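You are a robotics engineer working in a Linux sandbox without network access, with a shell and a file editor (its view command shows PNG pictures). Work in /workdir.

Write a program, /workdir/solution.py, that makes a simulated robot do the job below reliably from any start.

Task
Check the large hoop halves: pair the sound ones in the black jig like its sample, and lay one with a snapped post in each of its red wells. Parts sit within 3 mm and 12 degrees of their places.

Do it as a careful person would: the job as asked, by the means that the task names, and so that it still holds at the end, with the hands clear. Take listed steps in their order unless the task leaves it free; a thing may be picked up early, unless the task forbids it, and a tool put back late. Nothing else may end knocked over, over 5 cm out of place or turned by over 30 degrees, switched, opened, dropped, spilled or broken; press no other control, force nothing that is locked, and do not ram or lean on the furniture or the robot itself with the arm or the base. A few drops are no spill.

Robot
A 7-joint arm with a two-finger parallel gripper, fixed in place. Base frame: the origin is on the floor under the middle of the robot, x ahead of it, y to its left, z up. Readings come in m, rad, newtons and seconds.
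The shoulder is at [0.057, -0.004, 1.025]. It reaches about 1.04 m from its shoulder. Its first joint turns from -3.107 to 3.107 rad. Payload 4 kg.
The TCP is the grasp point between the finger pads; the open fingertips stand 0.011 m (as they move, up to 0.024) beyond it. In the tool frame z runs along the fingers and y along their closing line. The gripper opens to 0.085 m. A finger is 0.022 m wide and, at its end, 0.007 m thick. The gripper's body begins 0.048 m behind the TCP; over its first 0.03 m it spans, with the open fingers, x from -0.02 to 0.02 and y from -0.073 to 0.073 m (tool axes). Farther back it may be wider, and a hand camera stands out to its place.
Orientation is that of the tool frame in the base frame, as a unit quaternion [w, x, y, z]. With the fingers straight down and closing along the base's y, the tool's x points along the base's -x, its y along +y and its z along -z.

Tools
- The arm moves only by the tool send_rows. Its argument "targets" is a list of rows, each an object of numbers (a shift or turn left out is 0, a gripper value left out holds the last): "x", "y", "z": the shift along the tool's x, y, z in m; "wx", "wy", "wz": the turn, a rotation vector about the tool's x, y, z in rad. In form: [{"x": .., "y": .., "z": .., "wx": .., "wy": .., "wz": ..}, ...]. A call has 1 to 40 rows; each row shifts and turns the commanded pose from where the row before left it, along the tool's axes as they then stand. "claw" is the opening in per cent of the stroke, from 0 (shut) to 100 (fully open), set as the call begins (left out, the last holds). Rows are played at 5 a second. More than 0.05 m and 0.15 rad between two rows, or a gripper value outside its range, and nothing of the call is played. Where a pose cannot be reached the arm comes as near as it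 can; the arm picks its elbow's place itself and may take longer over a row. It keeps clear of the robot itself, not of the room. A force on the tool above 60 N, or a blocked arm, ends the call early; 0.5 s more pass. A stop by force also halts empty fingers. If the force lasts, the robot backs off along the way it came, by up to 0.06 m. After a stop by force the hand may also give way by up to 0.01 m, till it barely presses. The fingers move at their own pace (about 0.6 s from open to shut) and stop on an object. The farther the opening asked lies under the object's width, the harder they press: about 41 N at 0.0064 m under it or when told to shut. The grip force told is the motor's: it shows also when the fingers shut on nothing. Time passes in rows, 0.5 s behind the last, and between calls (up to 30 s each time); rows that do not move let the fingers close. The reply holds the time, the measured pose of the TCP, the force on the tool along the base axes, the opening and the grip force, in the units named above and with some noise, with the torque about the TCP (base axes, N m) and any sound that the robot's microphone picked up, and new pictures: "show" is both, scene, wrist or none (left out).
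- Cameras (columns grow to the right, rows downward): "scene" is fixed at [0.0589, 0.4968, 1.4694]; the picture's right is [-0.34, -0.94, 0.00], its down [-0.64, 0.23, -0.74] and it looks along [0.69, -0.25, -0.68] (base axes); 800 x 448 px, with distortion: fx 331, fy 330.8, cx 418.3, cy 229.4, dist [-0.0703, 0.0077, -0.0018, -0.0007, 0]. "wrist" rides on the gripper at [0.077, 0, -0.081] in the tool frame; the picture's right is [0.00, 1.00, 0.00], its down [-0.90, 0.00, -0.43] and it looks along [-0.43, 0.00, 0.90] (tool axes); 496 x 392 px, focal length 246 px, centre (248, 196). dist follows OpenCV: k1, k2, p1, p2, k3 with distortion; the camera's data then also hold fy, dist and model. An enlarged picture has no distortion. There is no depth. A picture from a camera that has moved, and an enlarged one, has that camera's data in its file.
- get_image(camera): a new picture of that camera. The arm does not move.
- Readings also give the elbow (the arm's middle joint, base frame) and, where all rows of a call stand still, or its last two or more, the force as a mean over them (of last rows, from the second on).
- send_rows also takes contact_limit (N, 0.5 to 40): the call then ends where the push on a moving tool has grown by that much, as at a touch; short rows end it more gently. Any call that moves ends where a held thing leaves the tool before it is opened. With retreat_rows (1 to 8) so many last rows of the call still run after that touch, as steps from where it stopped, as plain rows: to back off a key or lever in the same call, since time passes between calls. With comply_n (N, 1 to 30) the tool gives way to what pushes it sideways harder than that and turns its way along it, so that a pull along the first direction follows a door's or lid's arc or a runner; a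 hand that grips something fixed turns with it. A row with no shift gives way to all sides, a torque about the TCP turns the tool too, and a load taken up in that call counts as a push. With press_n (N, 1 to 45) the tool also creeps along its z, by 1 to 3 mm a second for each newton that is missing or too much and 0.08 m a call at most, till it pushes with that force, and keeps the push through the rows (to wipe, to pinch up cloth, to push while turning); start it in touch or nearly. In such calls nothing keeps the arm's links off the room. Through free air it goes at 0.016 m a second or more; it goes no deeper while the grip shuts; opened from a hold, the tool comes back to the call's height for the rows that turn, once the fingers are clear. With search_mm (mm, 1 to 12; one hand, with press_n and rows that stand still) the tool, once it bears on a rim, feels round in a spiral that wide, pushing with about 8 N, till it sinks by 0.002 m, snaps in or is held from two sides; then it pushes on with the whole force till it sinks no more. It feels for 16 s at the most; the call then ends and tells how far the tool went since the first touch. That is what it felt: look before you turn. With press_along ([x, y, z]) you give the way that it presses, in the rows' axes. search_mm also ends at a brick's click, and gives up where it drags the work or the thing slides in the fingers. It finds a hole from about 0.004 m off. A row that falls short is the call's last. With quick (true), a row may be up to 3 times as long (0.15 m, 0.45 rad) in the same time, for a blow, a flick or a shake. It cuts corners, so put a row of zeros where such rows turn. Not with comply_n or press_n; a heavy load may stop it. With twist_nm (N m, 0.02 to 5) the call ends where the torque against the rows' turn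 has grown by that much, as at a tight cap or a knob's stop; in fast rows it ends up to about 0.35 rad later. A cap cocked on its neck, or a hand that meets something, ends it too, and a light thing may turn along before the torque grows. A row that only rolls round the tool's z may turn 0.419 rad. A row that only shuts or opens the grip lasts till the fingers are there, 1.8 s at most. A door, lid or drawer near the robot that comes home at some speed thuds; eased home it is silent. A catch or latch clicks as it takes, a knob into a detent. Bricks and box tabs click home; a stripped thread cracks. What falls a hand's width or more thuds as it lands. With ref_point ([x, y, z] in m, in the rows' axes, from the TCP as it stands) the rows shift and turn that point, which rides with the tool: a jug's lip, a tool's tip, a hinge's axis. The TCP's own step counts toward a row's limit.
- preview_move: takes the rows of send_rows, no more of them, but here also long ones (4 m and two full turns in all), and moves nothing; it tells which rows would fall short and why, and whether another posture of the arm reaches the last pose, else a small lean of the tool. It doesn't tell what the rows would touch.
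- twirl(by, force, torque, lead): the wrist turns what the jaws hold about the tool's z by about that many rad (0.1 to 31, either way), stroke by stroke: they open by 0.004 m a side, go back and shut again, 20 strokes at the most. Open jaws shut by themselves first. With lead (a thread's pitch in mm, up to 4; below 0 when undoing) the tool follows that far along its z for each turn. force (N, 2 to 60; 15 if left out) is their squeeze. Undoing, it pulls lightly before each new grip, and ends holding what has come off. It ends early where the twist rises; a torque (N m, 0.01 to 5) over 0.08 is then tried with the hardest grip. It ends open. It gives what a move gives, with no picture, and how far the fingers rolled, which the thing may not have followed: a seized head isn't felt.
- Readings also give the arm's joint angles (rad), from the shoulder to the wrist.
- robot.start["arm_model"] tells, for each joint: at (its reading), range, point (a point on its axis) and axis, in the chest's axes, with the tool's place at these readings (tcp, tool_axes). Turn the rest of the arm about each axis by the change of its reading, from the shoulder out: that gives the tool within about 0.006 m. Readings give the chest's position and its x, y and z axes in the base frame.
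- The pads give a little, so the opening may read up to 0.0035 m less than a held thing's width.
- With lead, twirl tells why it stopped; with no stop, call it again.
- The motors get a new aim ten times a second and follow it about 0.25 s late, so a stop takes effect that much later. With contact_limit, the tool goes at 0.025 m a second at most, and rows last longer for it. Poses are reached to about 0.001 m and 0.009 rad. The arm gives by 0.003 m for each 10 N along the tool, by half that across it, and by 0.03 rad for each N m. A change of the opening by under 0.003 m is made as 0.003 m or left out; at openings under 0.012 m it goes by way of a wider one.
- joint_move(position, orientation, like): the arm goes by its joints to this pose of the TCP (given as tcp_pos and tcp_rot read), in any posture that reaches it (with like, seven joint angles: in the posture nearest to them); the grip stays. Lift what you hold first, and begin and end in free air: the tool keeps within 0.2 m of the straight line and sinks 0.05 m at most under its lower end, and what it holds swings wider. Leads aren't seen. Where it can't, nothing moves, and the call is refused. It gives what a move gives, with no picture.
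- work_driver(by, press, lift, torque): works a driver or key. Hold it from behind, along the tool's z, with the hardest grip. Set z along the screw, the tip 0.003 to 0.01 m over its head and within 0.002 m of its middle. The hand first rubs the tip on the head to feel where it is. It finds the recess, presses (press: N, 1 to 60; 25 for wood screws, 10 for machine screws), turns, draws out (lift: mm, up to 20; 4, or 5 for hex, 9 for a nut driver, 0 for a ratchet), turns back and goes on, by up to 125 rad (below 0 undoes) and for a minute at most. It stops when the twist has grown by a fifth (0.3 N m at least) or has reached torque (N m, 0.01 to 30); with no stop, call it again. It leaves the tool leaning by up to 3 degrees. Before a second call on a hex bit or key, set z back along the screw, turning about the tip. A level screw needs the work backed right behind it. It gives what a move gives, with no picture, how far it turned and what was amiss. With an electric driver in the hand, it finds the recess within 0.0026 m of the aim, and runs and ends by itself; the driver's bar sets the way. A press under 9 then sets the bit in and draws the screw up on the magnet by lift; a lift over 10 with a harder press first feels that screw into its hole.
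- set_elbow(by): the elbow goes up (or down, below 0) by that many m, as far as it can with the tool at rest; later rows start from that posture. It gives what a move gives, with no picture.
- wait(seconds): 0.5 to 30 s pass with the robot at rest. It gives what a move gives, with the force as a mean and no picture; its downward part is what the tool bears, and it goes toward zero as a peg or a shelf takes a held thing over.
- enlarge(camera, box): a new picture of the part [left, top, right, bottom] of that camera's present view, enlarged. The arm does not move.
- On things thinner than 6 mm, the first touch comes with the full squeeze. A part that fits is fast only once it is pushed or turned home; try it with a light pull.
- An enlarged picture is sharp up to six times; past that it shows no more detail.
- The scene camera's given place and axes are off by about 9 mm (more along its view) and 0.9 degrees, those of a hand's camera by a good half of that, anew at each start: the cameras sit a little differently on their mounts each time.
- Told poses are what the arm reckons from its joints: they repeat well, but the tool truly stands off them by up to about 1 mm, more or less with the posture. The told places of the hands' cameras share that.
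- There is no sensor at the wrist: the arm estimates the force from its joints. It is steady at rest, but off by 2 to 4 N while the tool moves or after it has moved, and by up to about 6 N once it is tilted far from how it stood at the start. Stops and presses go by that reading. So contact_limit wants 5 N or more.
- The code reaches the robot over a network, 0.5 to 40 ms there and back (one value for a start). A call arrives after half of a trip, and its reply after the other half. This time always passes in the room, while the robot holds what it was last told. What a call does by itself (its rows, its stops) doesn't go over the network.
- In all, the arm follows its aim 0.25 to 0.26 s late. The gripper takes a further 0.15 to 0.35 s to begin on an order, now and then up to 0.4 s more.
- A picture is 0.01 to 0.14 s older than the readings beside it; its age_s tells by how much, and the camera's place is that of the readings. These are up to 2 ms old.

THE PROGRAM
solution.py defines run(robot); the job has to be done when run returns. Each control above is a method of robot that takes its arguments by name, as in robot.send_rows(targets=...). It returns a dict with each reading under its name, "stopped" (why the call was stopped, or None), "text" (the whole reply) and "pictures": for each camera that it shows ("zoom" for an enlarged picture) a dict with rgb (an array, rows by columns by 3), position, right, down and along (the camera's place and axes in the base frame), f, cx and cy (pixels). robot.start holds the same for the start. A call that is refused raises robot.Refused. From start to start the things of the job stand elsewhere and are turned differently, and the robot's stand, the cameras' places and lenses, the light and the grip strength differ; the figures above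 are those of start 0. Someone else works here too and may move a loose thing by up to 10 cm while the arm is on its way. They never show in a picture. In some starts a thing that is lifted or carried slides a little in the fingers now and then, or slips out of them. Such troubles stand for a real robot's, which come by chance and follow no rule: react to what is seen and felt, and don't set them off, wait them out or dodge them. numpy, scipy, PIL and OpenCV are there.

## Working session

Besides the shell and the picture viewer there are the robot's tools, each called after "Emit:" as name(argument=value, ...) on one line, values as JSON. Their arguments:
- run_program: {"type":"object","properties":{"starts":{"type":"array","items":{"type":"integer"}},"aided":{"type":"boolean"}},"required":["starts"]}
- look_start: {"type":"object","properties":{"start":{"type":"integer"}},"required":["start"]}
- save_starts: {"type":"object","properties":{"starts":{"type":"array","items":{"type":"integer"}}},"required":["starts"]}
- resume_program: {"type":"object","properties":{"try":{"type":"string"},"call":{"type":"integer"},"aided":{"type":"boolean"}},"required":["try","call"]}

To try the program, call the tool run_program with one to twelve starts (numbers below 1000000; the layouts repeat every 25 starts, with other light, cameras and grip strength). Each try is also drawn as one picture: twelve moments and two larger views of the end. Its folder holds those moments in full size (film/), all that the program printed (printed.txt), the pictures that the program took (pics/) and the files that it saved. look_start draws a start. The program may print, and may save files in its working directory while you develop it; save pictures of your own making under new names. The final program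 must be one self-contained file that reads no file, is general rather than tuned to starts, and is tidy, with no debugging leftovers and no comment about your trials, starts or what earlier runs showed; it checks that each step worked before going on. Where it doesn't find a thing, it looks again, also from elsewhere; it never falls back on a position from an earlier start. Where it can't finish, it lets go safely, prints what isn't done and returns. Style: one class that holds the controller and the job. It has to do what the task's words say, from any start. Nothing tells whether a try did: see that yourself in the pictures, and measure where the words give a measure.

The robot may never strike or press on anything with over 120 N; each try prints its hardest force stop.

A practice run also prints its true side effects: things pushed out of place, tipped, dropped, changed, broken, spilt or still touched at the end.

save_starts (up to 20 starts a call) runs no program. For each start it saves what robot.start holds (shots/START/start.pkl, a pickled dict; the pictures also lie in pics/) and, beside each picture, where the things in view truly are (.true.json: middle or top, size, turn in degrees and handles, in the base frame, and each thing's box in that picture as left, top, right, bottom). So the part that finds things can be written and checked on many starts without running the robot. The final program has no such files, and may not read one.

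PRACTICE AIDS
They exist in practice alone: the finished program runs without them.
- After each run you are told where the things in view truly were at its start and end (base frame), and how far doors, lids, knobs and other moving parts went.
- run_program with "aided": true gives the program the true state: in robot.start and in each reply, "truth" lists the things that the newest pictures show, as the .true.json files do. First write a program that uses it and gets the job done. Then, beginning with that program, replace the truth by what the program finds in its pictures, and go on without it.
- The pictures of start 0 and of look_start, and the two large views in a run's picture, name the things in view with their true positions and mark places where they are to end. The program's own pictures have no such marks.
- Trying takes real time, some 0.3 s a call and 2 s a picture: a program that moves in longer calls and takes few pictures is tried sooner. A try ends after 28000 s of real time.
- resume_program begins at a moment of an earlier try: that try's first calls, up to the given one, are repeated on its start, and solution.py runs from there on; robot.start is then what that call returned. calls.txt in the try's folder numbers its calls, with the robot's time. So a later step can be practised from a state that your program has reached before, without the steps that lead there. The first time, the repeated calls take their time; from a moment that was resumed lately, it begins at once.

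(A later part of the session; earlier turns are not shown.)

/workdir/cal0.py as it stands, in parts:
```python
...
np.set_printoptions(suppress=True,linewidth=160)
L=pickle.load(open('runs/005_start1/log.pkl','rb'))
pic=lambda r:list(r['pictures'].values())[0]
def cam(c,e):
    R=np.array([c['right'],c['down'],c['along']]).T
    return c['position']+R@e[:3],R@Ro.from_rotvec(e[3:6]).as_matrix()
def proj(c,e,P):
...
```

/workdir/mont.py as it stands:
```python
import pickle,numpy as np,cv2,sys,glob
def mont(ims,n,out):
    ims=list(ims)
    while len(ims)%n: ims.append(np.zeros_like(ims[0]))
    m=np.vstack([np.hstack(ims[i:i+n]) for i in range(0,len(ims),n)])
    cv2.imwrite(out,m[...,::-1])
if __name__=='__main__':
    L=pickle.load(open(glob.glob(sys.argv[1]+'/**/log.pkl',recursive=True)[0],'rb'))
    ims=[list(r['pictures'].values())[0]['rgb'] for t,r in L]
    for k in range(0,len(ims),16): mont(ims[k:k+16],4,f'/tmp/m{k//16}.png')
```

View /tmp/m.png

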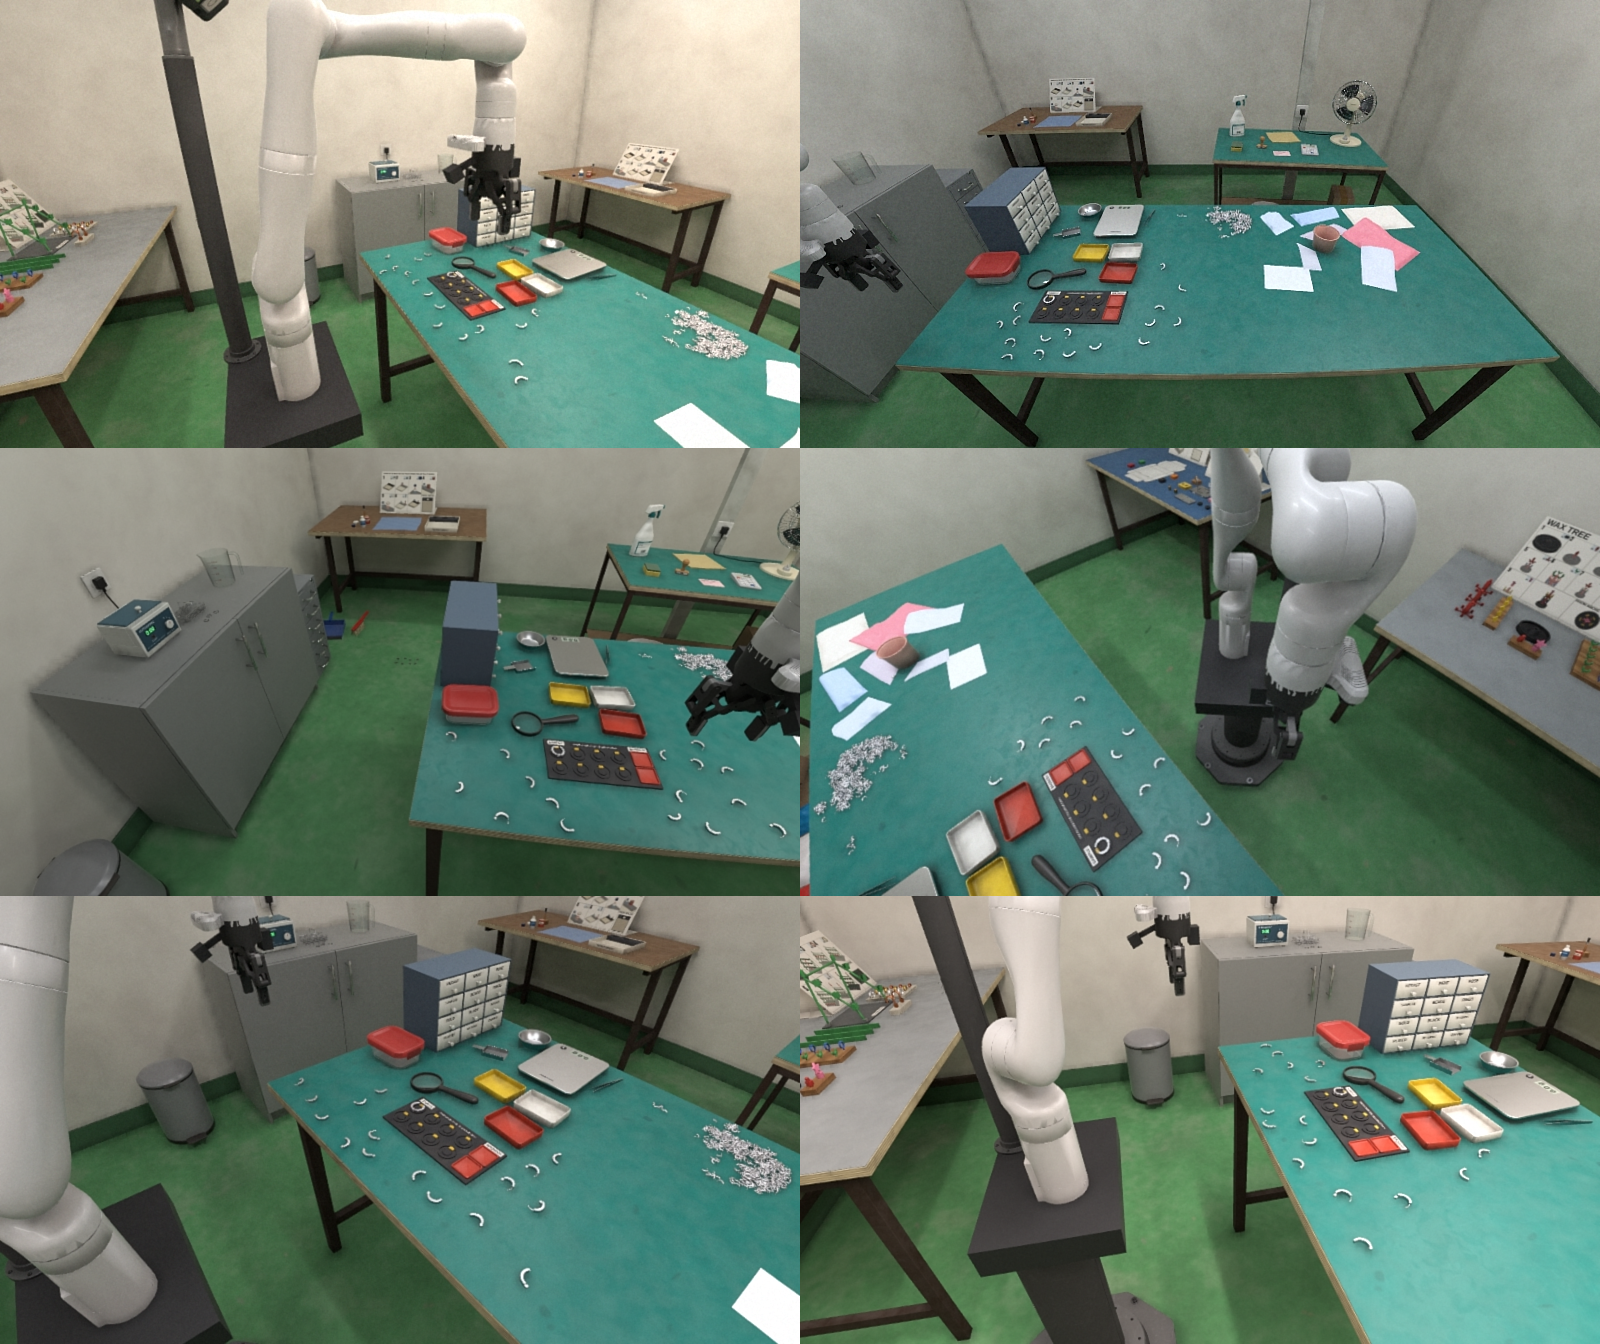

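View /tmp/m1.png

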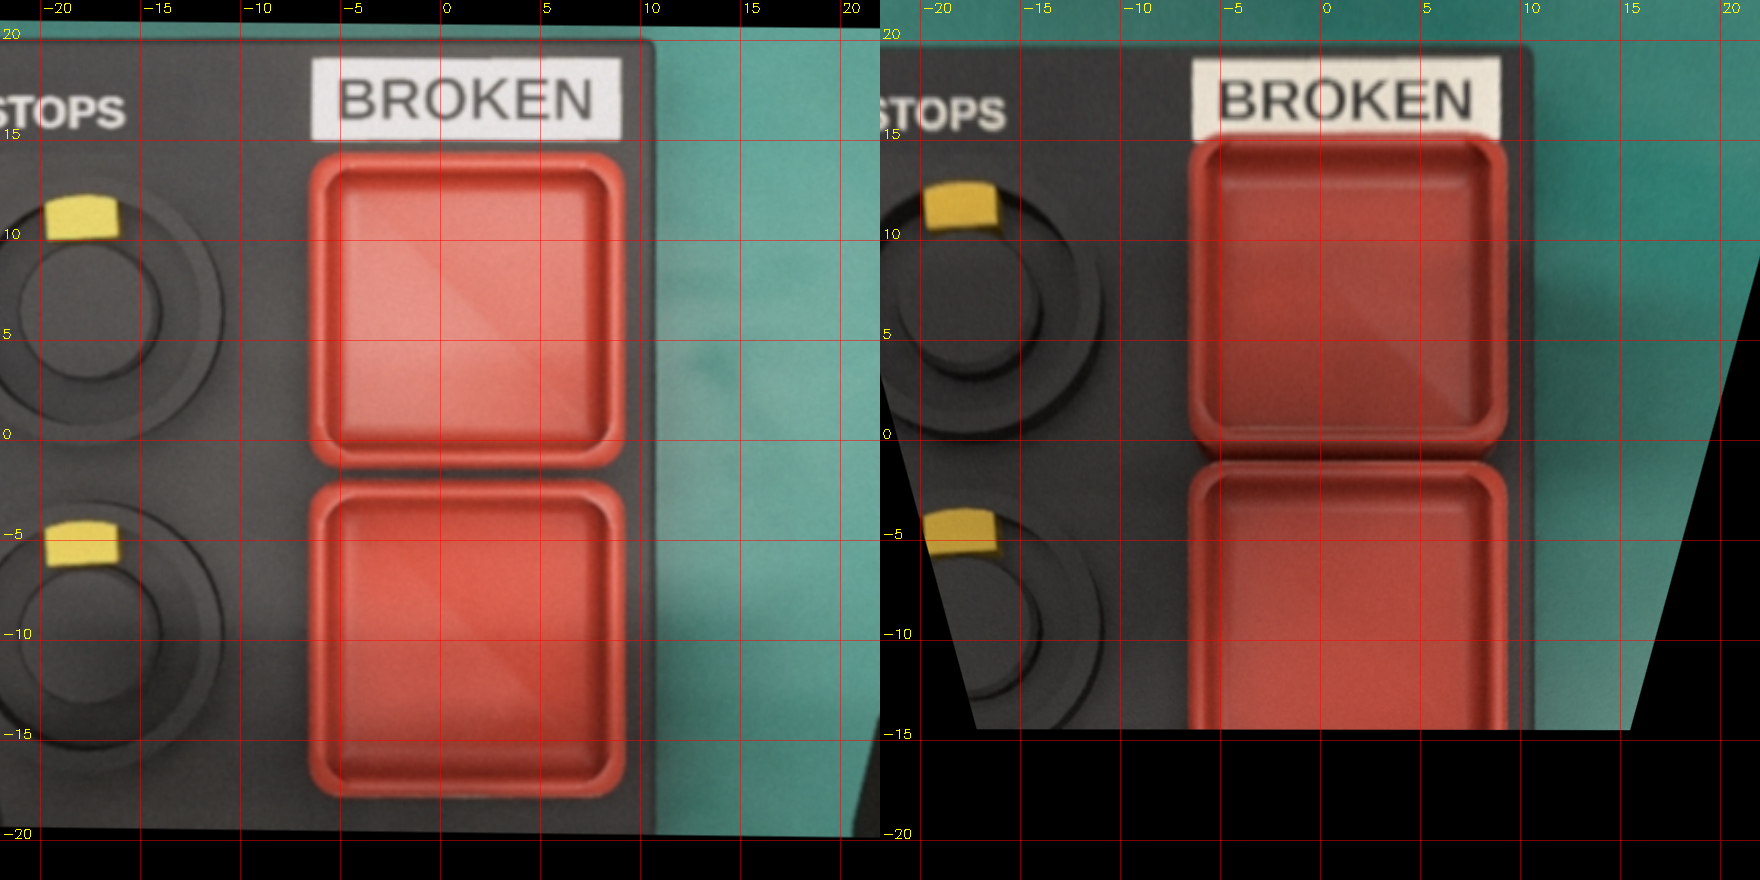

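```bash
mkdir -p /workdir/src; cd /workdir; cat > src/a_vision.py <<'E'
"""Sort the large hoop halves: sound pairs into the jig's nests, broken ones into its wells.

Lengths are in metres and angles in radians.  The jig's frame has its origin on the table
under the plate's middle, x towards the wells and y towards the labels.  A half's frame is
that of the nest it would sit in: origin under the hoop's centre, knuckle at -y, post at +y.
"""
import itertools
from collections import namedtuple

import cv2
import numpy as np
from scipy.ndimage import map_coordinates
from scipy.optimize import least_squares
from scipy.spatial.transform import Rotation

MM = 0.001
UP = np.array([0.0, 0.0, 1.0])

# The jig.
PLATE = np.array([133, 61]) * MM
FLOOR, RIM, WELL_RIM = 5.8 * MM, 8.5 * MM, 10.5 * MM
NESTS = np.array([(x, y, 0) for y in (19, -29) for x in (-102, -52, -2, 48)]) * MM + FLOOR * UP
STOPS = NESTS + [-0.85 * MM, 13.75 * MM, RIM - FLOOR]
STOP_AREA = 61 * MM ** 2
WELLS = np.array([(104, 19.5, 0), (104, -29.5, 0)]) * MM + FLOOR * UP

# The halves.  Angles along the hoop count from the knuckle.
RING, HEIGHT, KNUCKLE = 14 * MM, 7.9 * MM, 2.58 * MM
SIDE = {"post": -1, "broken": -1, "catch": 1}
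WALL_FROM = np.radians(13.4)
WALL_TO = {-1: np.radians(145.5), 1: np.radians(152.4)}
KNUCKLE_TOP = {-1: 3.8 * MM, 1: HEIGHT}
POST_TO, POST_TOP = np.radians(202), 4.3 * MM

View = namedtuple("View", "rgb pos rot f centre")
Frame = namedtuple("Frame", "pos rot")
Half = namedtuple("Half", "kind pos rot score")


# ---------------------------------------------------------------- geometry

def wrap(angle):
    return (angle + np.pi) % (2 * np.pi) - np.pi


def about_z(angle):
    c, s = np.cos(angle), np.sin(angle)
    return np.array([[c, -s, 0], [s, c, 0], [0, 0, 1]])


def turn(vector):
    return cv2.Rodrigues(np.asarray(vector, float))[0]


def bearing(vector):
    return np.arctan2(vector[1], vector[0])


def yaw_of(thing):
    return bearing(thing.rot[:, 1]) - np.pi / 2


def lean_of(thing):
    return np.arccos(np.clip(thing.rot[2, 2], -1, 1))


def to_world(frame, points):
    return frame.pos + np.asarray(points) @ frame.rot.T


def to_local(frame, points):
    return (np.asarray(points) - frame.pos) @ frame.rot


def flat_distance(a, b):
    return np.linalg.norm((np.asarray(a) - b)[..., :2], axis=-1)


def radial(side, angles):
    """Unit vectors from the hoop's centre to these angles along a half."""
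    return np.stack([side * np.sin(angles), -np.cos(angles), np.zeros_like(angles)], -1)


def wall(side, share):
    """Outward directions and half thickness of the wall at these shares of its length."""
    out = radial(side, WALL_FROM + (WALL_TO[side] - WALL_FROM) * share)
    return out, (1.53 + 0.66 * np.sin(np.pi * share))[:, None] * MM


def knuckle_rim(side, angles):
    out = np.stack([side * np.cos(angles), np.sin(angles), np.zeros_like(angles)], -1)
    return out * KNUCKLE + [0, -RING, KNUCKLE_TOP[side]], out


def outline(side):
    """Points on the edges of a half's upper faces, and their outward normals."""
    out, thick = wall(side, np.linspace(0.03, 0.97, 22))
    points, normals = [out * (RING + thick), out * (RING - thick)], [out, -out]
    across = RING + np.linspace(-0.8, 0.8, 6)[:, None] * MM
    points.append(across * radial(side, WALL_TO[side]))
    normals.append(np.tile(radial(side, WALL_TO[side] + np.pi / 2), (6, 1)))
    rim, rim_out = knuckle_rim(side, np.radians(np.linspace(65, 295, 14)))
    return np.vstack([np.vstack(points) + HEIGHT * UP, rim]), np.vstack(normals + [rim_out])


def middle(half):
    return to_world(half, [SIDE[half.kind] * 7.5 * MM, -2 * MM, HEIGHT / 2])


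# ---------------------------------------------------------------- pictures

def make_view(picture, mount):
    """A picture with its camera's place corrected by the mount's shift and turn."""
    rot = np.array([picture["right"], picture["down"], picture["along"]]).T
    return View(np.asarray(picture["rgb"]), picture["position"] + rot @ mount[:3],
                rot @ turn(mount[3:]), picture["f"],
                np.array([picture["cx"], picture["cy"]]) - 0.5)


def project(view, points):
    local = to_local(view, points)
    return local[..., :2] / np.maximum(local[..., 2:], MM) * view.f + view.centre


def unproject(view, pixels, height):
    flat = (np.asarray(pixels, float) - view.centre) / view.f
    rays = np.concatenate([flat, np.ones_like(flat[..., :1])], -1) @ view.rot.T
    return view.pos + rays * (height - view.pos[2]) / np.minimum(rays[..., 2:], -0.01)


def sample(view, image, points):
    """Values of a one-channel image at points in the room; nan outside the picture."""
    pixels = project(view, points)
    return map_coordinates(image, [pixels[..., 1], pixels[..., 0]], order=1, cval=np.nan)


def pixel_size(view, point):
    return to_local(view, point)[2] / view.f


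def whiteness(view):
    """Low on the table, the jig, the stops and the wells; high on a half's upper face."""
    return cv2.GaussianBlur(view.rgb.astype(np.float32), (0, 0), 0.6).min(2)


def yellow_spots(view):
    """Centres and pixel areas of the yellow patches that lie wholly in the picture."""
    red, green, blue = view.rgb.astype(np.float32).transpose(2, 0, 1)
    yellow = (np.minimum(red, green) - blue > 0.22 * red + 8) & (red > 0.9 * green)
    count, labels, boxes, _ = cv2.connectedComponentsWithStats(yellow.astype(np.uint8))
    spots = []
    for label in range(1, count):
        left, top, width, height, area = boxes[label]
        if area < 4 or min(left, top, red.shape[1] - left - width, red.shape[0] - top - height) < 3:
            continue
        window = np.s_[top - 1:top + height + 1, left - 1:left + width + 1]
        patch = labels[window] == label
        level = red[window] / np.percentile(red[window][patch], 80)
        weight = np.clip((level - 0.62) / 0.16, 0, 1) * cv2.dilate(patch.astype(np.uint8), None)
        moments = cv2.moments(weight)
        spots.append([left - 1 + moments["m10"] / moments["m00"],
                      top - 1 + moments["m01"] / moments["m00"], moments["m00"]])
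    spots = np.reshape(spots, (-1, 3))
    return spots[:, :2], spots[:, 2]


def find_jig(view):
    """The jig's frame, from the grid of yellow stops with the red wells at its end."""
    pixels, _ = yellow_spots(view)
    rays = unproject(view, pixels, view.pos[2] - 1) - view.pos
    seen, model = rays[:, 0] + 1j * rays[:, 1], STOPS[:, 0] + 1j * STOPS[:, 1]
    rgb = view.rgb.astype(np.float32)
    redness = rgb[..., 0] / (rgb[..., 1] + 10)
    best, best_count = None, 4
    for a in range(len(seen)):
        for b, m in itertools.product(np.argsort(abs(seen - seen[a]))[1:5], (0, 1, 2, 4, 5, 6)):
            scale = (model[m + 1] - model[m]) / (seen[b] - seen[a])
            misses = abs((seen - seen[a]) * scale + model[m] - model[:, None])
            hit = misses.min(1) < 6 * MM
            if hit.sum() <= best_count or not 0.1 < abs(scale) < 0.9:
                continue
            scale, shift = np.polyfit(seen[misses.argmin(1)[hit]], model[hit], 1)
            origin = -shift / scale * abs(scale)
            jig = Frame(view.pos + [origin.real, origin.imag, -abs(scale) - RIM],
                        about_z(-np.angle(scale)))
            corners = WELLS[:, None] + np.array([(-1, -1, 0), (1, 1, 0), (1, -1, 0)]) * 16 * MM
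            if np.sum(sample(view, redness, to_world(jig, corners)) > 1.25) >= 3:
                best, best_count = jig, hit.sum()
    return best


def match_stops(view, jig, reach):
    """Indices and pixels of the stops that show whole, within reach of their places."""
    pixels, areas = yellow_spots(view)
    places = unproject(view, pixels, jig.pos[2] + RIM)
    depths = to_local(view, places)[:, 2]
    sizes = areas * depths ** 3 / view.f ** 2 / (view.pos[2] - jig.pos[2] - RIM) / STOP_AREA
    misses = flat_distance(places[:, None], to_world(jig, STOPS))
    good = (misses.min(1) < reach) & (abs(np.log(sizes)) < 0.15 + 30 * reach)
    return misses.argmin(1)[good], pixels[good]


def fit_mount(pictures, mount, jig):
    """The camera mount and jig frame that fit the stops in all pictures, and the misses."""
    def unpack(x):
        return x[:6], Frame(x[6:9], about_z(x[9]))

    def misses(x):
        mount, jig = unpack(x)
        parts = []
        for picture, (stops, pixels) in zip(pictures, matches):
            places = unproject(make_view(picture, mount), pixels, jig.pos[2] + RIM)
            parts.append((places - to_world(jig, STOPS[stops]))[:, :2].ravel())
        return np.concatenate(parts)

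    spread = np.array([0.005, 0.005, 0.012, 0.008, 0.008, 0.008])
    x = np.r_[mount, jig.pos, yaw_of(jig)]
    for reach in (20 * MM, 4 * MM, 1.2 * MM):
        mount, jig = unpack(x)
        matches = [match_stops(make_view(picture, mount), jig, reach) for picture in pictures]
        x = least_squares(lambda x: np.r_[misses(x) / (0.3 * MM), x[:6] / spread], x,
                          loss="soft_l1", x_scale=MM).x
    return *unpack(x), misses(x)


def ground_grid(centre, half_size, step):
    line = np.arange(-round(half_size / step), round(half_size / step) + 1) * step
    x, y = np.meshgrid(line, line)
    return centre + np.stack([x, y, np.zeros_like(x)], -1)


def guess_halves(view, white, near, reach):
    """For either hand of half, the flat pose round this point that looks most like it."""
    step, radius = 0.5 * MM, 19 * MM
    top = near + HEIGHT / 2 * UP
    patch = sample(view, white, ground_grid(top, radius + reach, step))
    if np.isnan(patch).mean() > 0.8:
        return []
    patch = np.nan_to_num(patch, nan=np.nanmedian(patch)).astype(np.float32)
    slope = (top - view.pos) / (view.pos[2] - top[2])
    size = 2 * round(radius / step) + 1
    guesses = []
    for kind in ("broken", "catch"):
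        side = SIDE[kind]
        out, thick = wall(side, np.linspace(0, 1, 16))
        shapes = [np.vstack([out * (RING + thick), (out * (RING - thick))[::-1]]) + HEIGHT * UP,
                  knuckle_rim(side, np.linspace(0, 2 * np.pi, 12))[0]]
        offset = middle(Half(kind, np.zeros(3), np.eye(3), 0))
        options = []
        for yaw in np.radians(np.arange(0, 360, 5)):
            rot, mask = about_z(yaw), np.zeros((size, size), np.uint8)
            for shape in shapes:
                flat = (shape - offset) @ rot.T + np.outer(shape[:, 2] - HEIGHT, slope)
                corners = np.round((flat[:, :2] + radius) / step * 16).astype(np.int32)
                cv2.fillPoly(mask, [corners], 1, shift=4)
            halo = cv2.dilate(mask, None, iterations=3) - mask
            pattern = (mask / mask.sum() - halo / halo.sum()).astype(np.float32)
            _, score, _, at = cv2.minMaxLoc(cv2.matchTemplate(patch, pattern, cv2.TM_CCORR))
            shift = np.r_[np.array(at) * step - reach, 0]
            options.append(Half(kind, near + shift - rot @ offset, rot, score))
        guesses.append(max(options, key=lambda half: half.score))
    return guesses


def bright_edges(view, white, points, normals, span):
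    """Where, along each normal, a bright face ends; and whether there is such an edge."""
    steps = np.linspace(-span, span, 31)
    lines = sample(view, white, points[:, None] + normals[:, None] * steps[:, None])
    inside = np.isfinite(lines).all(1)
    lines = np.nan_to_num(lines)
    darkest = 15 + lines[:, 15:].argmin(1)
    low = lines[np.arange(len(lines)), darkest][:, None]
    lines = np.where(np.arange(31) > darkest[:, None], low, lines) - low
    contrast = lines.max(1)
    bright = np.clip(4 * lines / (contrast[:, None] + 1e-6) - 1.5, 0, 1)
    reach = np.maximum.accumulate(bright[:, ::-1], 1).sum(1) - 15.5
    found = inside & (contrast > max(20, 0.45 * np.percentile(contrast, 75)))
    return points + normals * (reach * span / 15)[:, None], found


def fit_half(view, white, guess, loose=False):
    """Fit a half's outline to the picture; if loose, its height and lean may change too.

    The score is the share of the outline that lies on an edge.
    """
    points, normals = outline(SIDE[guess.kind])
    pixel = pixel_size(view, guess.pos)
    noise = 0.06 * MM + 0.3 * pixel
    pivot = middle(guess)
    spread = np.r_[5 * MM, 5 * MM, 1.5 * MM if loose else 1e-6, [0.1 if loose else 1e-5] * 2,
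                   0.5, 0.3 * pixel]

    def moved(x):
        rot = turn(x[3:6])
        return guess._replace(pos=pivot + x[:3] + rot @ (guess.pos - pivot), rot=rot @ guess.rot)

    def misses(x):
        half = moved(x)
        eye = to_local(half, view.pos)
        rays = to_local(half, edges) - eye
        on_face = eye + rays * ((points[:, 2] - eye[2]) / rays[:, 2])[:, None]
        return (((on_face - points) * normals).sum(1) - x[6])[found] / noise

    x = np.zeros(7)
    for span in (2.0 * MM, 1.3 * MM, 0.7 * MM, 0.5 * MM):
        half = moved(x)
        edges, found = bright_edges(view, white, to_world(half, points), normals @ half.rot.T,
                                    span + 1.5 * pixel)
        x = spread * least_squares(lambda y: np.r_[misses(y * spread), np.repeat(y / 3, 9)],
                                   x / spread, loss="cauchy", max_nfev=15).x
    return moved(x)._replace(score=np.sum(abs(misses(x)) < 2) / len(points))


def post_shows(view, white, half):
    """The share of the post's outer stretch along which a thin bright wire is seen."""
    out = radial(-1, np.linspace(np.radians(166), POST_TO - 0.07, 12))
    radii = RING + np.linspace(-2.4, 2.4, 25) * MM
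    lines = sample(view, white, to_world(half, out[:, None] * radii[:, None] + POST_TOP * UP))
    ground = np.maximum(lines[:, :9].min(1), lines[:, -9:].min(1))
    face = sample(view, white, to_world(half, wall(-1, np.linspace(0.1, 0.9, 9))[0] * RING + HEIGHT * UP))
    return np.mean(lines[:, 8:17].max(1) - ground > 0.25 * (np.median(face) - np.median(ground)))


def read_half(view, near, reach, loose=False):
    """The half whose middle lies within reach of this point, with its kind, or None."""
    white = whiteness(view)
    fits = [fit_half(view, white, guess, loose) for guess in guess_halves(view, white, near, reach)]
    half = max(fits, key=lambda half: half.score, default=None)
    if half is None or half.score < 0.6:
        return None
    if half.kind == "broken" and post_shows(view, white, half) > 0.4:
        return half._replace(kind="post")
    return half
E
cat > t1.py <<'E'
import sys,pickle,time,json;sys.path.insert(0,'src')
from a_vision import *
np.set_printoptions(suppress=True,linewidth=160,precision=4)
L=pickle.load(open('runs/005_start1/log.pkl','rb'))
pic=lambda r:list(r['pictures'].values())[0]
top=[pic(r) for t,r in L if t=='top'];full=[pic(r) for t,r in L if t=='full']
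m=np.zeros(6);jig=find_jig(make_view(top[1],m));print(jig.pos,yaw_of(jig))
ps=[top[1]]
for p in [top[0],full[4],full[1],full[11],full[2]]:
    ps.append(p);t=time.time();m,jig,r=fit_mount(ps,m,jig);print(m,jig.pos,yaw_of(jig),len(r),r.std(),time.time()-t)
P=np.repeat([[0.543,-0.087,.764],[0.568,-0.196,.764],[0.532,0.167,.764]],6,0)
for tag in ('part','pfull'):
  for c,p in zip([pic(r) for t,r in L if t==tag],P):
    v=make_view(c,m);t=time.time();h=read_half(v,p,.012);t=time.time()-t;w=whiteness(v)
    sc=[fit_half(v,w,g).score for g in guess_halves(v,w,p,.012)]
    l=fit_half(v,w,h,True)
    print(h.kind,h.pos,np.degrees(yaw_of(h)).round(1),np.round(sc,2),post_shows(v,w,h).round(2),round(t,2),'|',(middle(l)-middle(h))*1000,np.degrees(lean_of(l)).round(1),l.score)
for s in range(20):
    j=find_jig(make_view(pickle.load(open(f'shots/{s}/start.pkl','rb'))['pictures']['wrist'],np.zeros(6)))
    print(s,j and (j.pos,np.degrees(yaw_of(j))))
E
python3 t1.py
```

```text
[0.6683 0.0037 0.7799] -1.5655032750820561
[ 0.      0.     -0.      0.0015  0.0016  0.    ] [0.669  0.0028 0.7802] -1.5662345759106542 18 5.9989009622317006e-05 0.04531574249267578
[ 0.0002 -0.0061  0.0203  0.0012  0.0007  0.0043] [0.6748 0.0028 0.7598] -1.570374810314695 32 8.242806466584666e-05 0.05286550521850586
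[ 0.0031 -0.0058  0.0204  0.0012  0.0007  0.0035] [ 0.6746 -0.0001  0.7597] -1.569428399852126 42 7.760145311249324e-05 0.06256699562072754
[ 0.003  -0.0059  0.0207  0.0009  0.0007  0.0036] [ 0.6747 -0.      0.7595] -1.569557947364034 56 9.573043971064995e-05 0.06851816177368164
[ 0.003  -0.0059  0.0206  0.001   0.0007  0.004 ] [ 0.6746 -0.      0.7596] -1.5698649832785134 70 9.14305894698293e-05 0.07803058624267578
catch [ 0.5354 -0.0846  0.76  ] -14.9 [0.45 0.67] 0.92 0.17 | [ 0.5883  0.7433 -1.1926] 1.8 0.921875
catch [ 0.5367 -0.0846  0.76  ] -15.0 [0.67 0.88] 0.0 0.16 | [-0.7601  0.5875 -1.1295] 2.4 1.0
catch [ 0.5364 -0.0842  0.76  ] -14.5 [0.5  0.98] 0.0 0.18 | [-0.2031  0.2081 -1.4444] 4.9 1.0
catch [ 0.5366 -0.0832  0.76  ] -14.9 [0.69 0.77] 0.0 0.17 | [0.3987 0.6719 1.2174] 1.6 0.796875
catch [ 0.5356 -0.0828  0.76  ] -12.1 [0.67 0.84] 0.83 0.17 | [ 0.417  -0.7522 -1.0255] 2.0 0.953125
catch [ 0.5373 -0.0842  0.7601] -15.2 [0.66 0.86] 0.0 0.16 | [-0.4854  0.0402 -0.2126] 2.0 0.984375
broken [ 0.5604 -0.197   0.76  ] -190.5 [0.88 0.73] 0.0 0.17 | [ 0.6469  0.7712 -1.3533] 0.4 1.0
broken [ 0.5613 -0.1969  0.76  ] -190.7 [0.97 0.52] 0.0 0.17 | [-0.1453  0.1684 -0.3609] 0.4 0.96875
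broken [ 0.5613 -0.1965  0.76  ] -191.1 [0.92 0.5 ] 0.0 0.17 | [ 0.1194  0.1254 -0.6462] 1.8 1.0
broken [ 0.5615 -0.1962  0.76  ] -190.8 [0.98 0.5 ] 0.0 0.18 | [-0.3086 -0.4104 -0.7616] 0.2 1.0
broken [ 0.5608 -0.1956  0.76  ] -191.1 [0.91 0.44] 0.0 0.18 | [ 0.6838 -0.6511 -1.3613] 1.0 1.0
broken [ 0.5618 -0.1963  0.76  ] -190.6 [0.92 0.7 ] 0.0 0.18 | [-0.9471  0.0003 -0.8803] 0.5 0.953125
post [0.5279 0.1618 0.76  ] -129.7 [1.   0.44] 1.0 0.2 | [ 0.4005  0.6993 -1.0051] 0.4 1.0
post [0.5286 0.162  0.76  ] -129.7 [0.81 0.53] 1.0 0.17 | [-0.1749  0.238  -0.4473] 0.6 0.84375
post [0.5283 0.1619 0.76  ] -129.7 [0.83 0.41] 1.0 0.16 | [-0.1767  0.0372 -2.2082] 4.5 0.828125
post [0.5288 0.1627 0.76  ] -129.6 [0.95 0.44] 1.0 0.17 | [-0.4627 -0.4597 -0.9588] 0.5 0.953125
broken [0.5283 0.163  0.76  ] -129.6 [0.94 0.53] 0.0 0.16 | [ 0.4645 -0.4725 -0.9732] 0.0 1.0
post [0.529  0.1623 0.76  ] -129.5 [0.92 0.75] 1.0 0.16 | [-1.0316  0.0935 -0.9373] 0.5 0.96875
catch [ 0.5354 -0.0845  0.76  ] -14.9 [0.7  0.91] 0.25 0.17 | [ 0.9465  1.1294 -1.9827] 1.3 1.0
catch [ 0.5368 -0.0846  0.76  ] -15.4 [0.81 1.  ] 1.0 0.16 | [-0.8774  0.594  -1.29  ] 2.4 1.0
catch [ 0.5363 -0.0842  0.76  ] -14.4 [0.8 1. ] 1.0 0.17 | [ 0.2101 -0.104  -1.031 ] 3.6 1.0
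catch [ 0.5366 -0.0833  0.7601] -15.0 [0.69 0.98] 0.0 0.19 | [-0.937  -0.8004 -1.6366] 3.4 1.0
catch [ 0.5356 -0.0829  0.76  ] -11.4 [0.77 0.91] 0.5 0.18 | [ 0.594  -0.9254 -1.3822] 2.7 1.0
catch [ 0.5371 -0.0842  0.7601] -15.5 [0.7  0.95] 0.0 0.16 | [-0.8023  0.1348 -0.5476] 2.7 1.0
broken [ 0.5604 -0.1969  0.76  ] -191.1 [1.   0.75] 0.0 0.17 | [ 0.8389  1.1017 -1.8107] 0.7 1.0
broken [ 0.5614 -0.197   0.76  ] -190.6 [0.97 0.62] 0.0 0.16 | [-0.6376  0.6277 -1.3719] 1.0 0.96875
broken [ 0.5612 -0.1964  0.7601] -191.8 [1.   0.75] 0.0 0.17 | [-0.1729 -0.1158  0.3388] 2.9 1.0
broken [ 0.5616 -0.1962  0.76  ] -191.0 [0.98 0.7 ] 0.0 0.16 | [-0.4777 -0.5286 -0.9996] 0.9 0.984375
broken [ 0.5609 -0.1957  0.76  ] -190.7 [1.   0.78] 0.0 0.16 | [ 0.9956 -1.0548 -2.0377] 1.8 1.0
broken [ 0.5618 -0.1964  0.76  ] -190.5 [0.95 0.73] 0.0 0.15 | [-1.4181  0.0236 -1.3289] 0.7 0.953125
post [0.5279 0.1616 0.76  ] -129.5 [1.   0.78] 1.0 0.16 | [ 0.3825  0.6597 -0.9314] 1.1 1.0
post [0.5286 0.162  0.76  ] -130.0 [1.   0.81] 1.0 0.16 | [-0.5992  0.6373 -1.1011] 1.1 1.0
post [0.5282 0.162  0.76  ] -130.6 [0.94 0.77] 1.0 0.16 | [-0.0644  0.1967 -0.8277] 2.1 0.9375
post [0.5288 0.1627 0.76  ] -129.3 [0.94 0.78] 1.0 0.16 | [-0.5701 -0.5364 -1.1827] 1.2 0.953125
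post [0.5283 0.163  0.76  ] -129.8 [1.   0.72] 1.0 0.16 | [ 0.6481 -0.7294 -1.459 ] 0.4 1.0
post [0.529  0.1623 0.76  ] -129.5 [0.94 0.67] 1.0 0.17 | [-1.4851  0.2245 -1.3891] 1.2 0.9375
0 None
1 (array([ 0.6716, -0.0031,  0.7787]), np.float64(-89.33532031936414))
2 None
3 None
4 None
5 (array([0.6195, 0.2949, 0.7738]), np.float64(-90.04548875071987))
6 None
7 (array([0.3686, 0.5124, 0.7679]), np.float64(-45.075874737569514))
8 None
9 (array([0.678 , 0.0373, 0.7585]), np.float64(-90.62700987222033))
10 (array([0.5768, 0.1469, 0.7623]), np.float64(-89.62496447888935))
11 (array([ 0.6753, -0.0514,  0.7642]), np.float64(-89.13300633889496))
12 None
13 (array([ 0.6733, -0.0486,  0.7627]), np.float64(-89.91700538813782))
14 None
15 None
16 None
17 (array([0.6782, 0.0041, 0.7544]), np.float64(-90.248575360047))
18 (array([ 0.7216, -0.0993,  0.7671]), np.float64(-89.9244476887931))
19 None
```

```bash
cd /workdir; sed -i 's/= 5.8 \* MM, 8.5/= 6 * MM, 8.5/; s/14 \* MM, 7.9 \* MM/14 * MM, 7.5 * MM/; s/{-1: 3.8 \* MM/{-1: 3.45 * MM/; s/np.radians(202), 4.3/np.radians(202), 4.0/' src/a_vision.py
cat > dbg.py <<'E'
import sys;sys.path.insert(0,'src')
from a_vision import *
from mont import mont
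def overlay(v,h,k=1):
    im=cv2.resize(v.rgb,None,fx=k,fy=k,interpolation=cv2.INTER_CUBIC).copy()
    if h is None: return im
    P,N=outline(SIDE[h.kind]);W=to_world(h,P)
    e,f=bright_edges(v,whiteness(v),W,N@h.rot.T,.0005+1.5*pixel_size(v,h.pos))
    for a,b,ok in zip(project(v,W),project(v,e),f):
        cv2.circle(im,tuple(int(x) for x in np.round((a+.5)*k-.5)),2,(255,0,0) if ok else (255,255,0),-1)
        if ok: cv2.circle(im,tuple(int(x) for x in np.round((b+.5)*k-.5)),1,(0,0,255),-1)
    cv2.putText(im,f'{h.kind} {h.score:.2f}',(5,20),0,.6,(255,255,0),2)
    return im
E
cat > t1.py <<'E'
import pickle,time
from dbg import *
np.set_printoptions(suppress=True,linewidth=160,precision=4)
L=pickle.load(open('runs/005_start1/log.pkl','rb'))
pic=lambda r:list(r['pictures'].values())[0]
top=[pic(r) for t,r in L if t=='top'];full=[pic(r) for t,r in L if t=='full']
m=np.zeros(6);jig=find_jig(make_view(top[1],m))
m,jig,r=fit_mount(top+full,m,jig);print(m,jig.pos,yaw_of(jig),len(r),r.std())
P=np.repeat([[0.543,-0.087,0],[0.568,-0.196,0],[0.532,0.167,0]],6,0)+UP*(jig.pos[2]+HEIGHT/2)
ims=[]
for c,p in zip([pic(r) for t,r in L if t=='part'],P):
    v=make_view(c,m);h=read_half(v,p,.012);w=whiteness(v)
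    l=fit_half(v,w,h,True);ims.append(overlay(v,h))
    print(h.kind,h.pos,np.degrees(yaw_of(h)).round(1),h.score,'|',(middle(l)-middle(h))*1000,np.degrees(lean_of(l)).round(1),l.score)
for c in [pic(r) for t,r in L if t=='sample']:
    v=make_view(c,m)
    for k in('post','catch'):
        h=fit_half(v,whiteness(v),Half(k,to_world(jig,NESTS[0]),jig.rot,0));print(k,((to_local(jig,h.pos)-NESTS[0])*1000).round(2),np.degrees(wrap(yaw_of(h)-yaw_of(jig))).round(1),h.score,end=' ')
    print()
mont(ims[:6]+ims[12:],4,'/tmp/m.png')
E
python3 t1.py
```

```text
[ 0.0029 -0.0056  0.0203  0.0017  0.0009  0.0051] [0.6745 0.0001 0.76  ] -1.5708069734606525 190 0.00011525958919461591
catch [ 0.5359 -0.0841  0.76  ] -14.6 0.703125 | [ 0.2143  0.2826 -0.4285] 1.8 0.921875
catch [ 0.5363 -0.0842  0.76  ] -14.8 0.90625 | [-0.3653  0.2224 -0.3134] 2.4 1.0
catch [ 0.5361 -0.0841  0.76  ] -14.4 1.0 | [-0.2116  0.1848 -0.6982] 4.9 1.0
catch [ 0.5362 -0.0837  0.76  ] -14.5 0.765625 | [0.6044 0.9333 1.7866] 1.5 0.796875
catch [ 0.536  -0.0834  0.76  ] -13.9 0.84375 | [ 0.1128 -0.104  -0.2221] 2.0 0.953125
catch [ 0.5365 -0.0841  0.76  ] -14.5 0.859375 | [ 0.2827 -0.0492  0.6023] 1.9 0.984375
broken [ 0.5609 -0.1965  0.76  ] -190.7 0.984375 | [ 0.2839  0.3521 -0.5817] 0.5 1.0
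broken [ 0.5609 -0.1964  0.76  ] -190.9 0.96875 | [ 0.2092 -0.1426  0.3527] 0.5 0.96875
broken [ 0.5611 -0.1963  0.76  ] -190.8 1.0 | [0.0874 0.0405 0.0043] 1.6 1.0
broken [ 0.5611 -0.1966  0.76  ] -191.0 1.0 | [0.0608 0.0563 0.1079] 0.3 1.0
broken [ 0.5612 -0.1961  0.76  ] -190.6 1.0 | [ 0.2576 -0.2864 -0.5165] 1.1 1.0
broken [ 0.561  -0.1962  0.76  ] -191.0 0.9375 | [-0.169  -0.0031 -0.1284] 0.4 0.953125
post [0.5284 0.1623 0.76  ] -129.6 1.0 | [ 0.05    0.1115 -0.1465] 0.5 1.0
post [0.5281 0.1626 0.76  ] -129.6 0.84375 | [ 0.2504 -0.1801  0.3587] 0.7 0.84375
post [0.528  0.1621 0.76  ] -129.9 0.828125 | [-0.1727 -0.0271 -1.5367] 4.9 0.828125
post [0.5283 0.1624 0.76  ] -129.7 0.953125 | [-0.1136 -0.1371 -0.2356] 0.4 0.953125
broken [0.5287 0.1625 0.76  ] -129.9 1.0 | [ 0.0447 -0.0287 -0.0866] 0.2 1.0
post [0.5281 0.1625 0.76  ] -129.9 0.96875 | [-0.1476 -0.0062 -0.115 ] 0.3 0.96875
post [-0.13 -0.02  0.  ] 0.3 0.84375 catch [-0.03  0.16  0.  ] -0.4 0.9375 
post [ 0.2   0.14 -0.  ] 0.2 0.703125 catch [ 0.6  0.1 -0. ] -1.5 0.859375 
post [ 0.25 -0.23 -0.  ] -0.1 0.3125 catch [ 0.44 -0.57 -0.  ] -0.7 0.78125 
post [-0.01 -0.06  0.  ] 0.4 0.890625 catch [0.26 0.02 0.  ] -1.0 0.953125 
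post [-0.2  -0.02 -0.  ] 0.2 0.734375 catch [-0.03  0.29  0.  ] -0.1 0.796875 
post [ 0.25 -0.04  0.  ] 0.4 0.765625 catch [ 0.08 -0.03 -0.  ] -0.2 0.828125 
post [ 0.05 -0.05  0.  ] 0.3 0.65625 catch [ 0.2  -0.15 -0.  ] -0.5 0.953125 
post [ 0.38 -0.16  0.  ] 0.3 0.828125 catch [ 0.4  -0.38 -0.  ] -0.4 0.859375 
post [-0.11  0.07  0.  ] 0.4 0.84375 catch [0.06 0.25 0.  ] -1.0 0.921875 
post [-0.23 -0.03  0.  ] 0.3 0.609375 catch [-0.12  0.15 -0.  ] -0.3 0.859375 
post [-0.06  0.07 -0.  ] 0.5 0.8125 catch [-0.21  0.2  -0.  ] -0.2 0.921875 
post [0.14 0.09 0.  ] 3.5 0.84375 catch [-0.24 -0.03 -0.  ] 0.0 0.90625 
post [-0.29  0.01  0.  ] 0.2 0.828125 catch [-0.46 -0.32 -0.  ] -0.3 0.84375 
```

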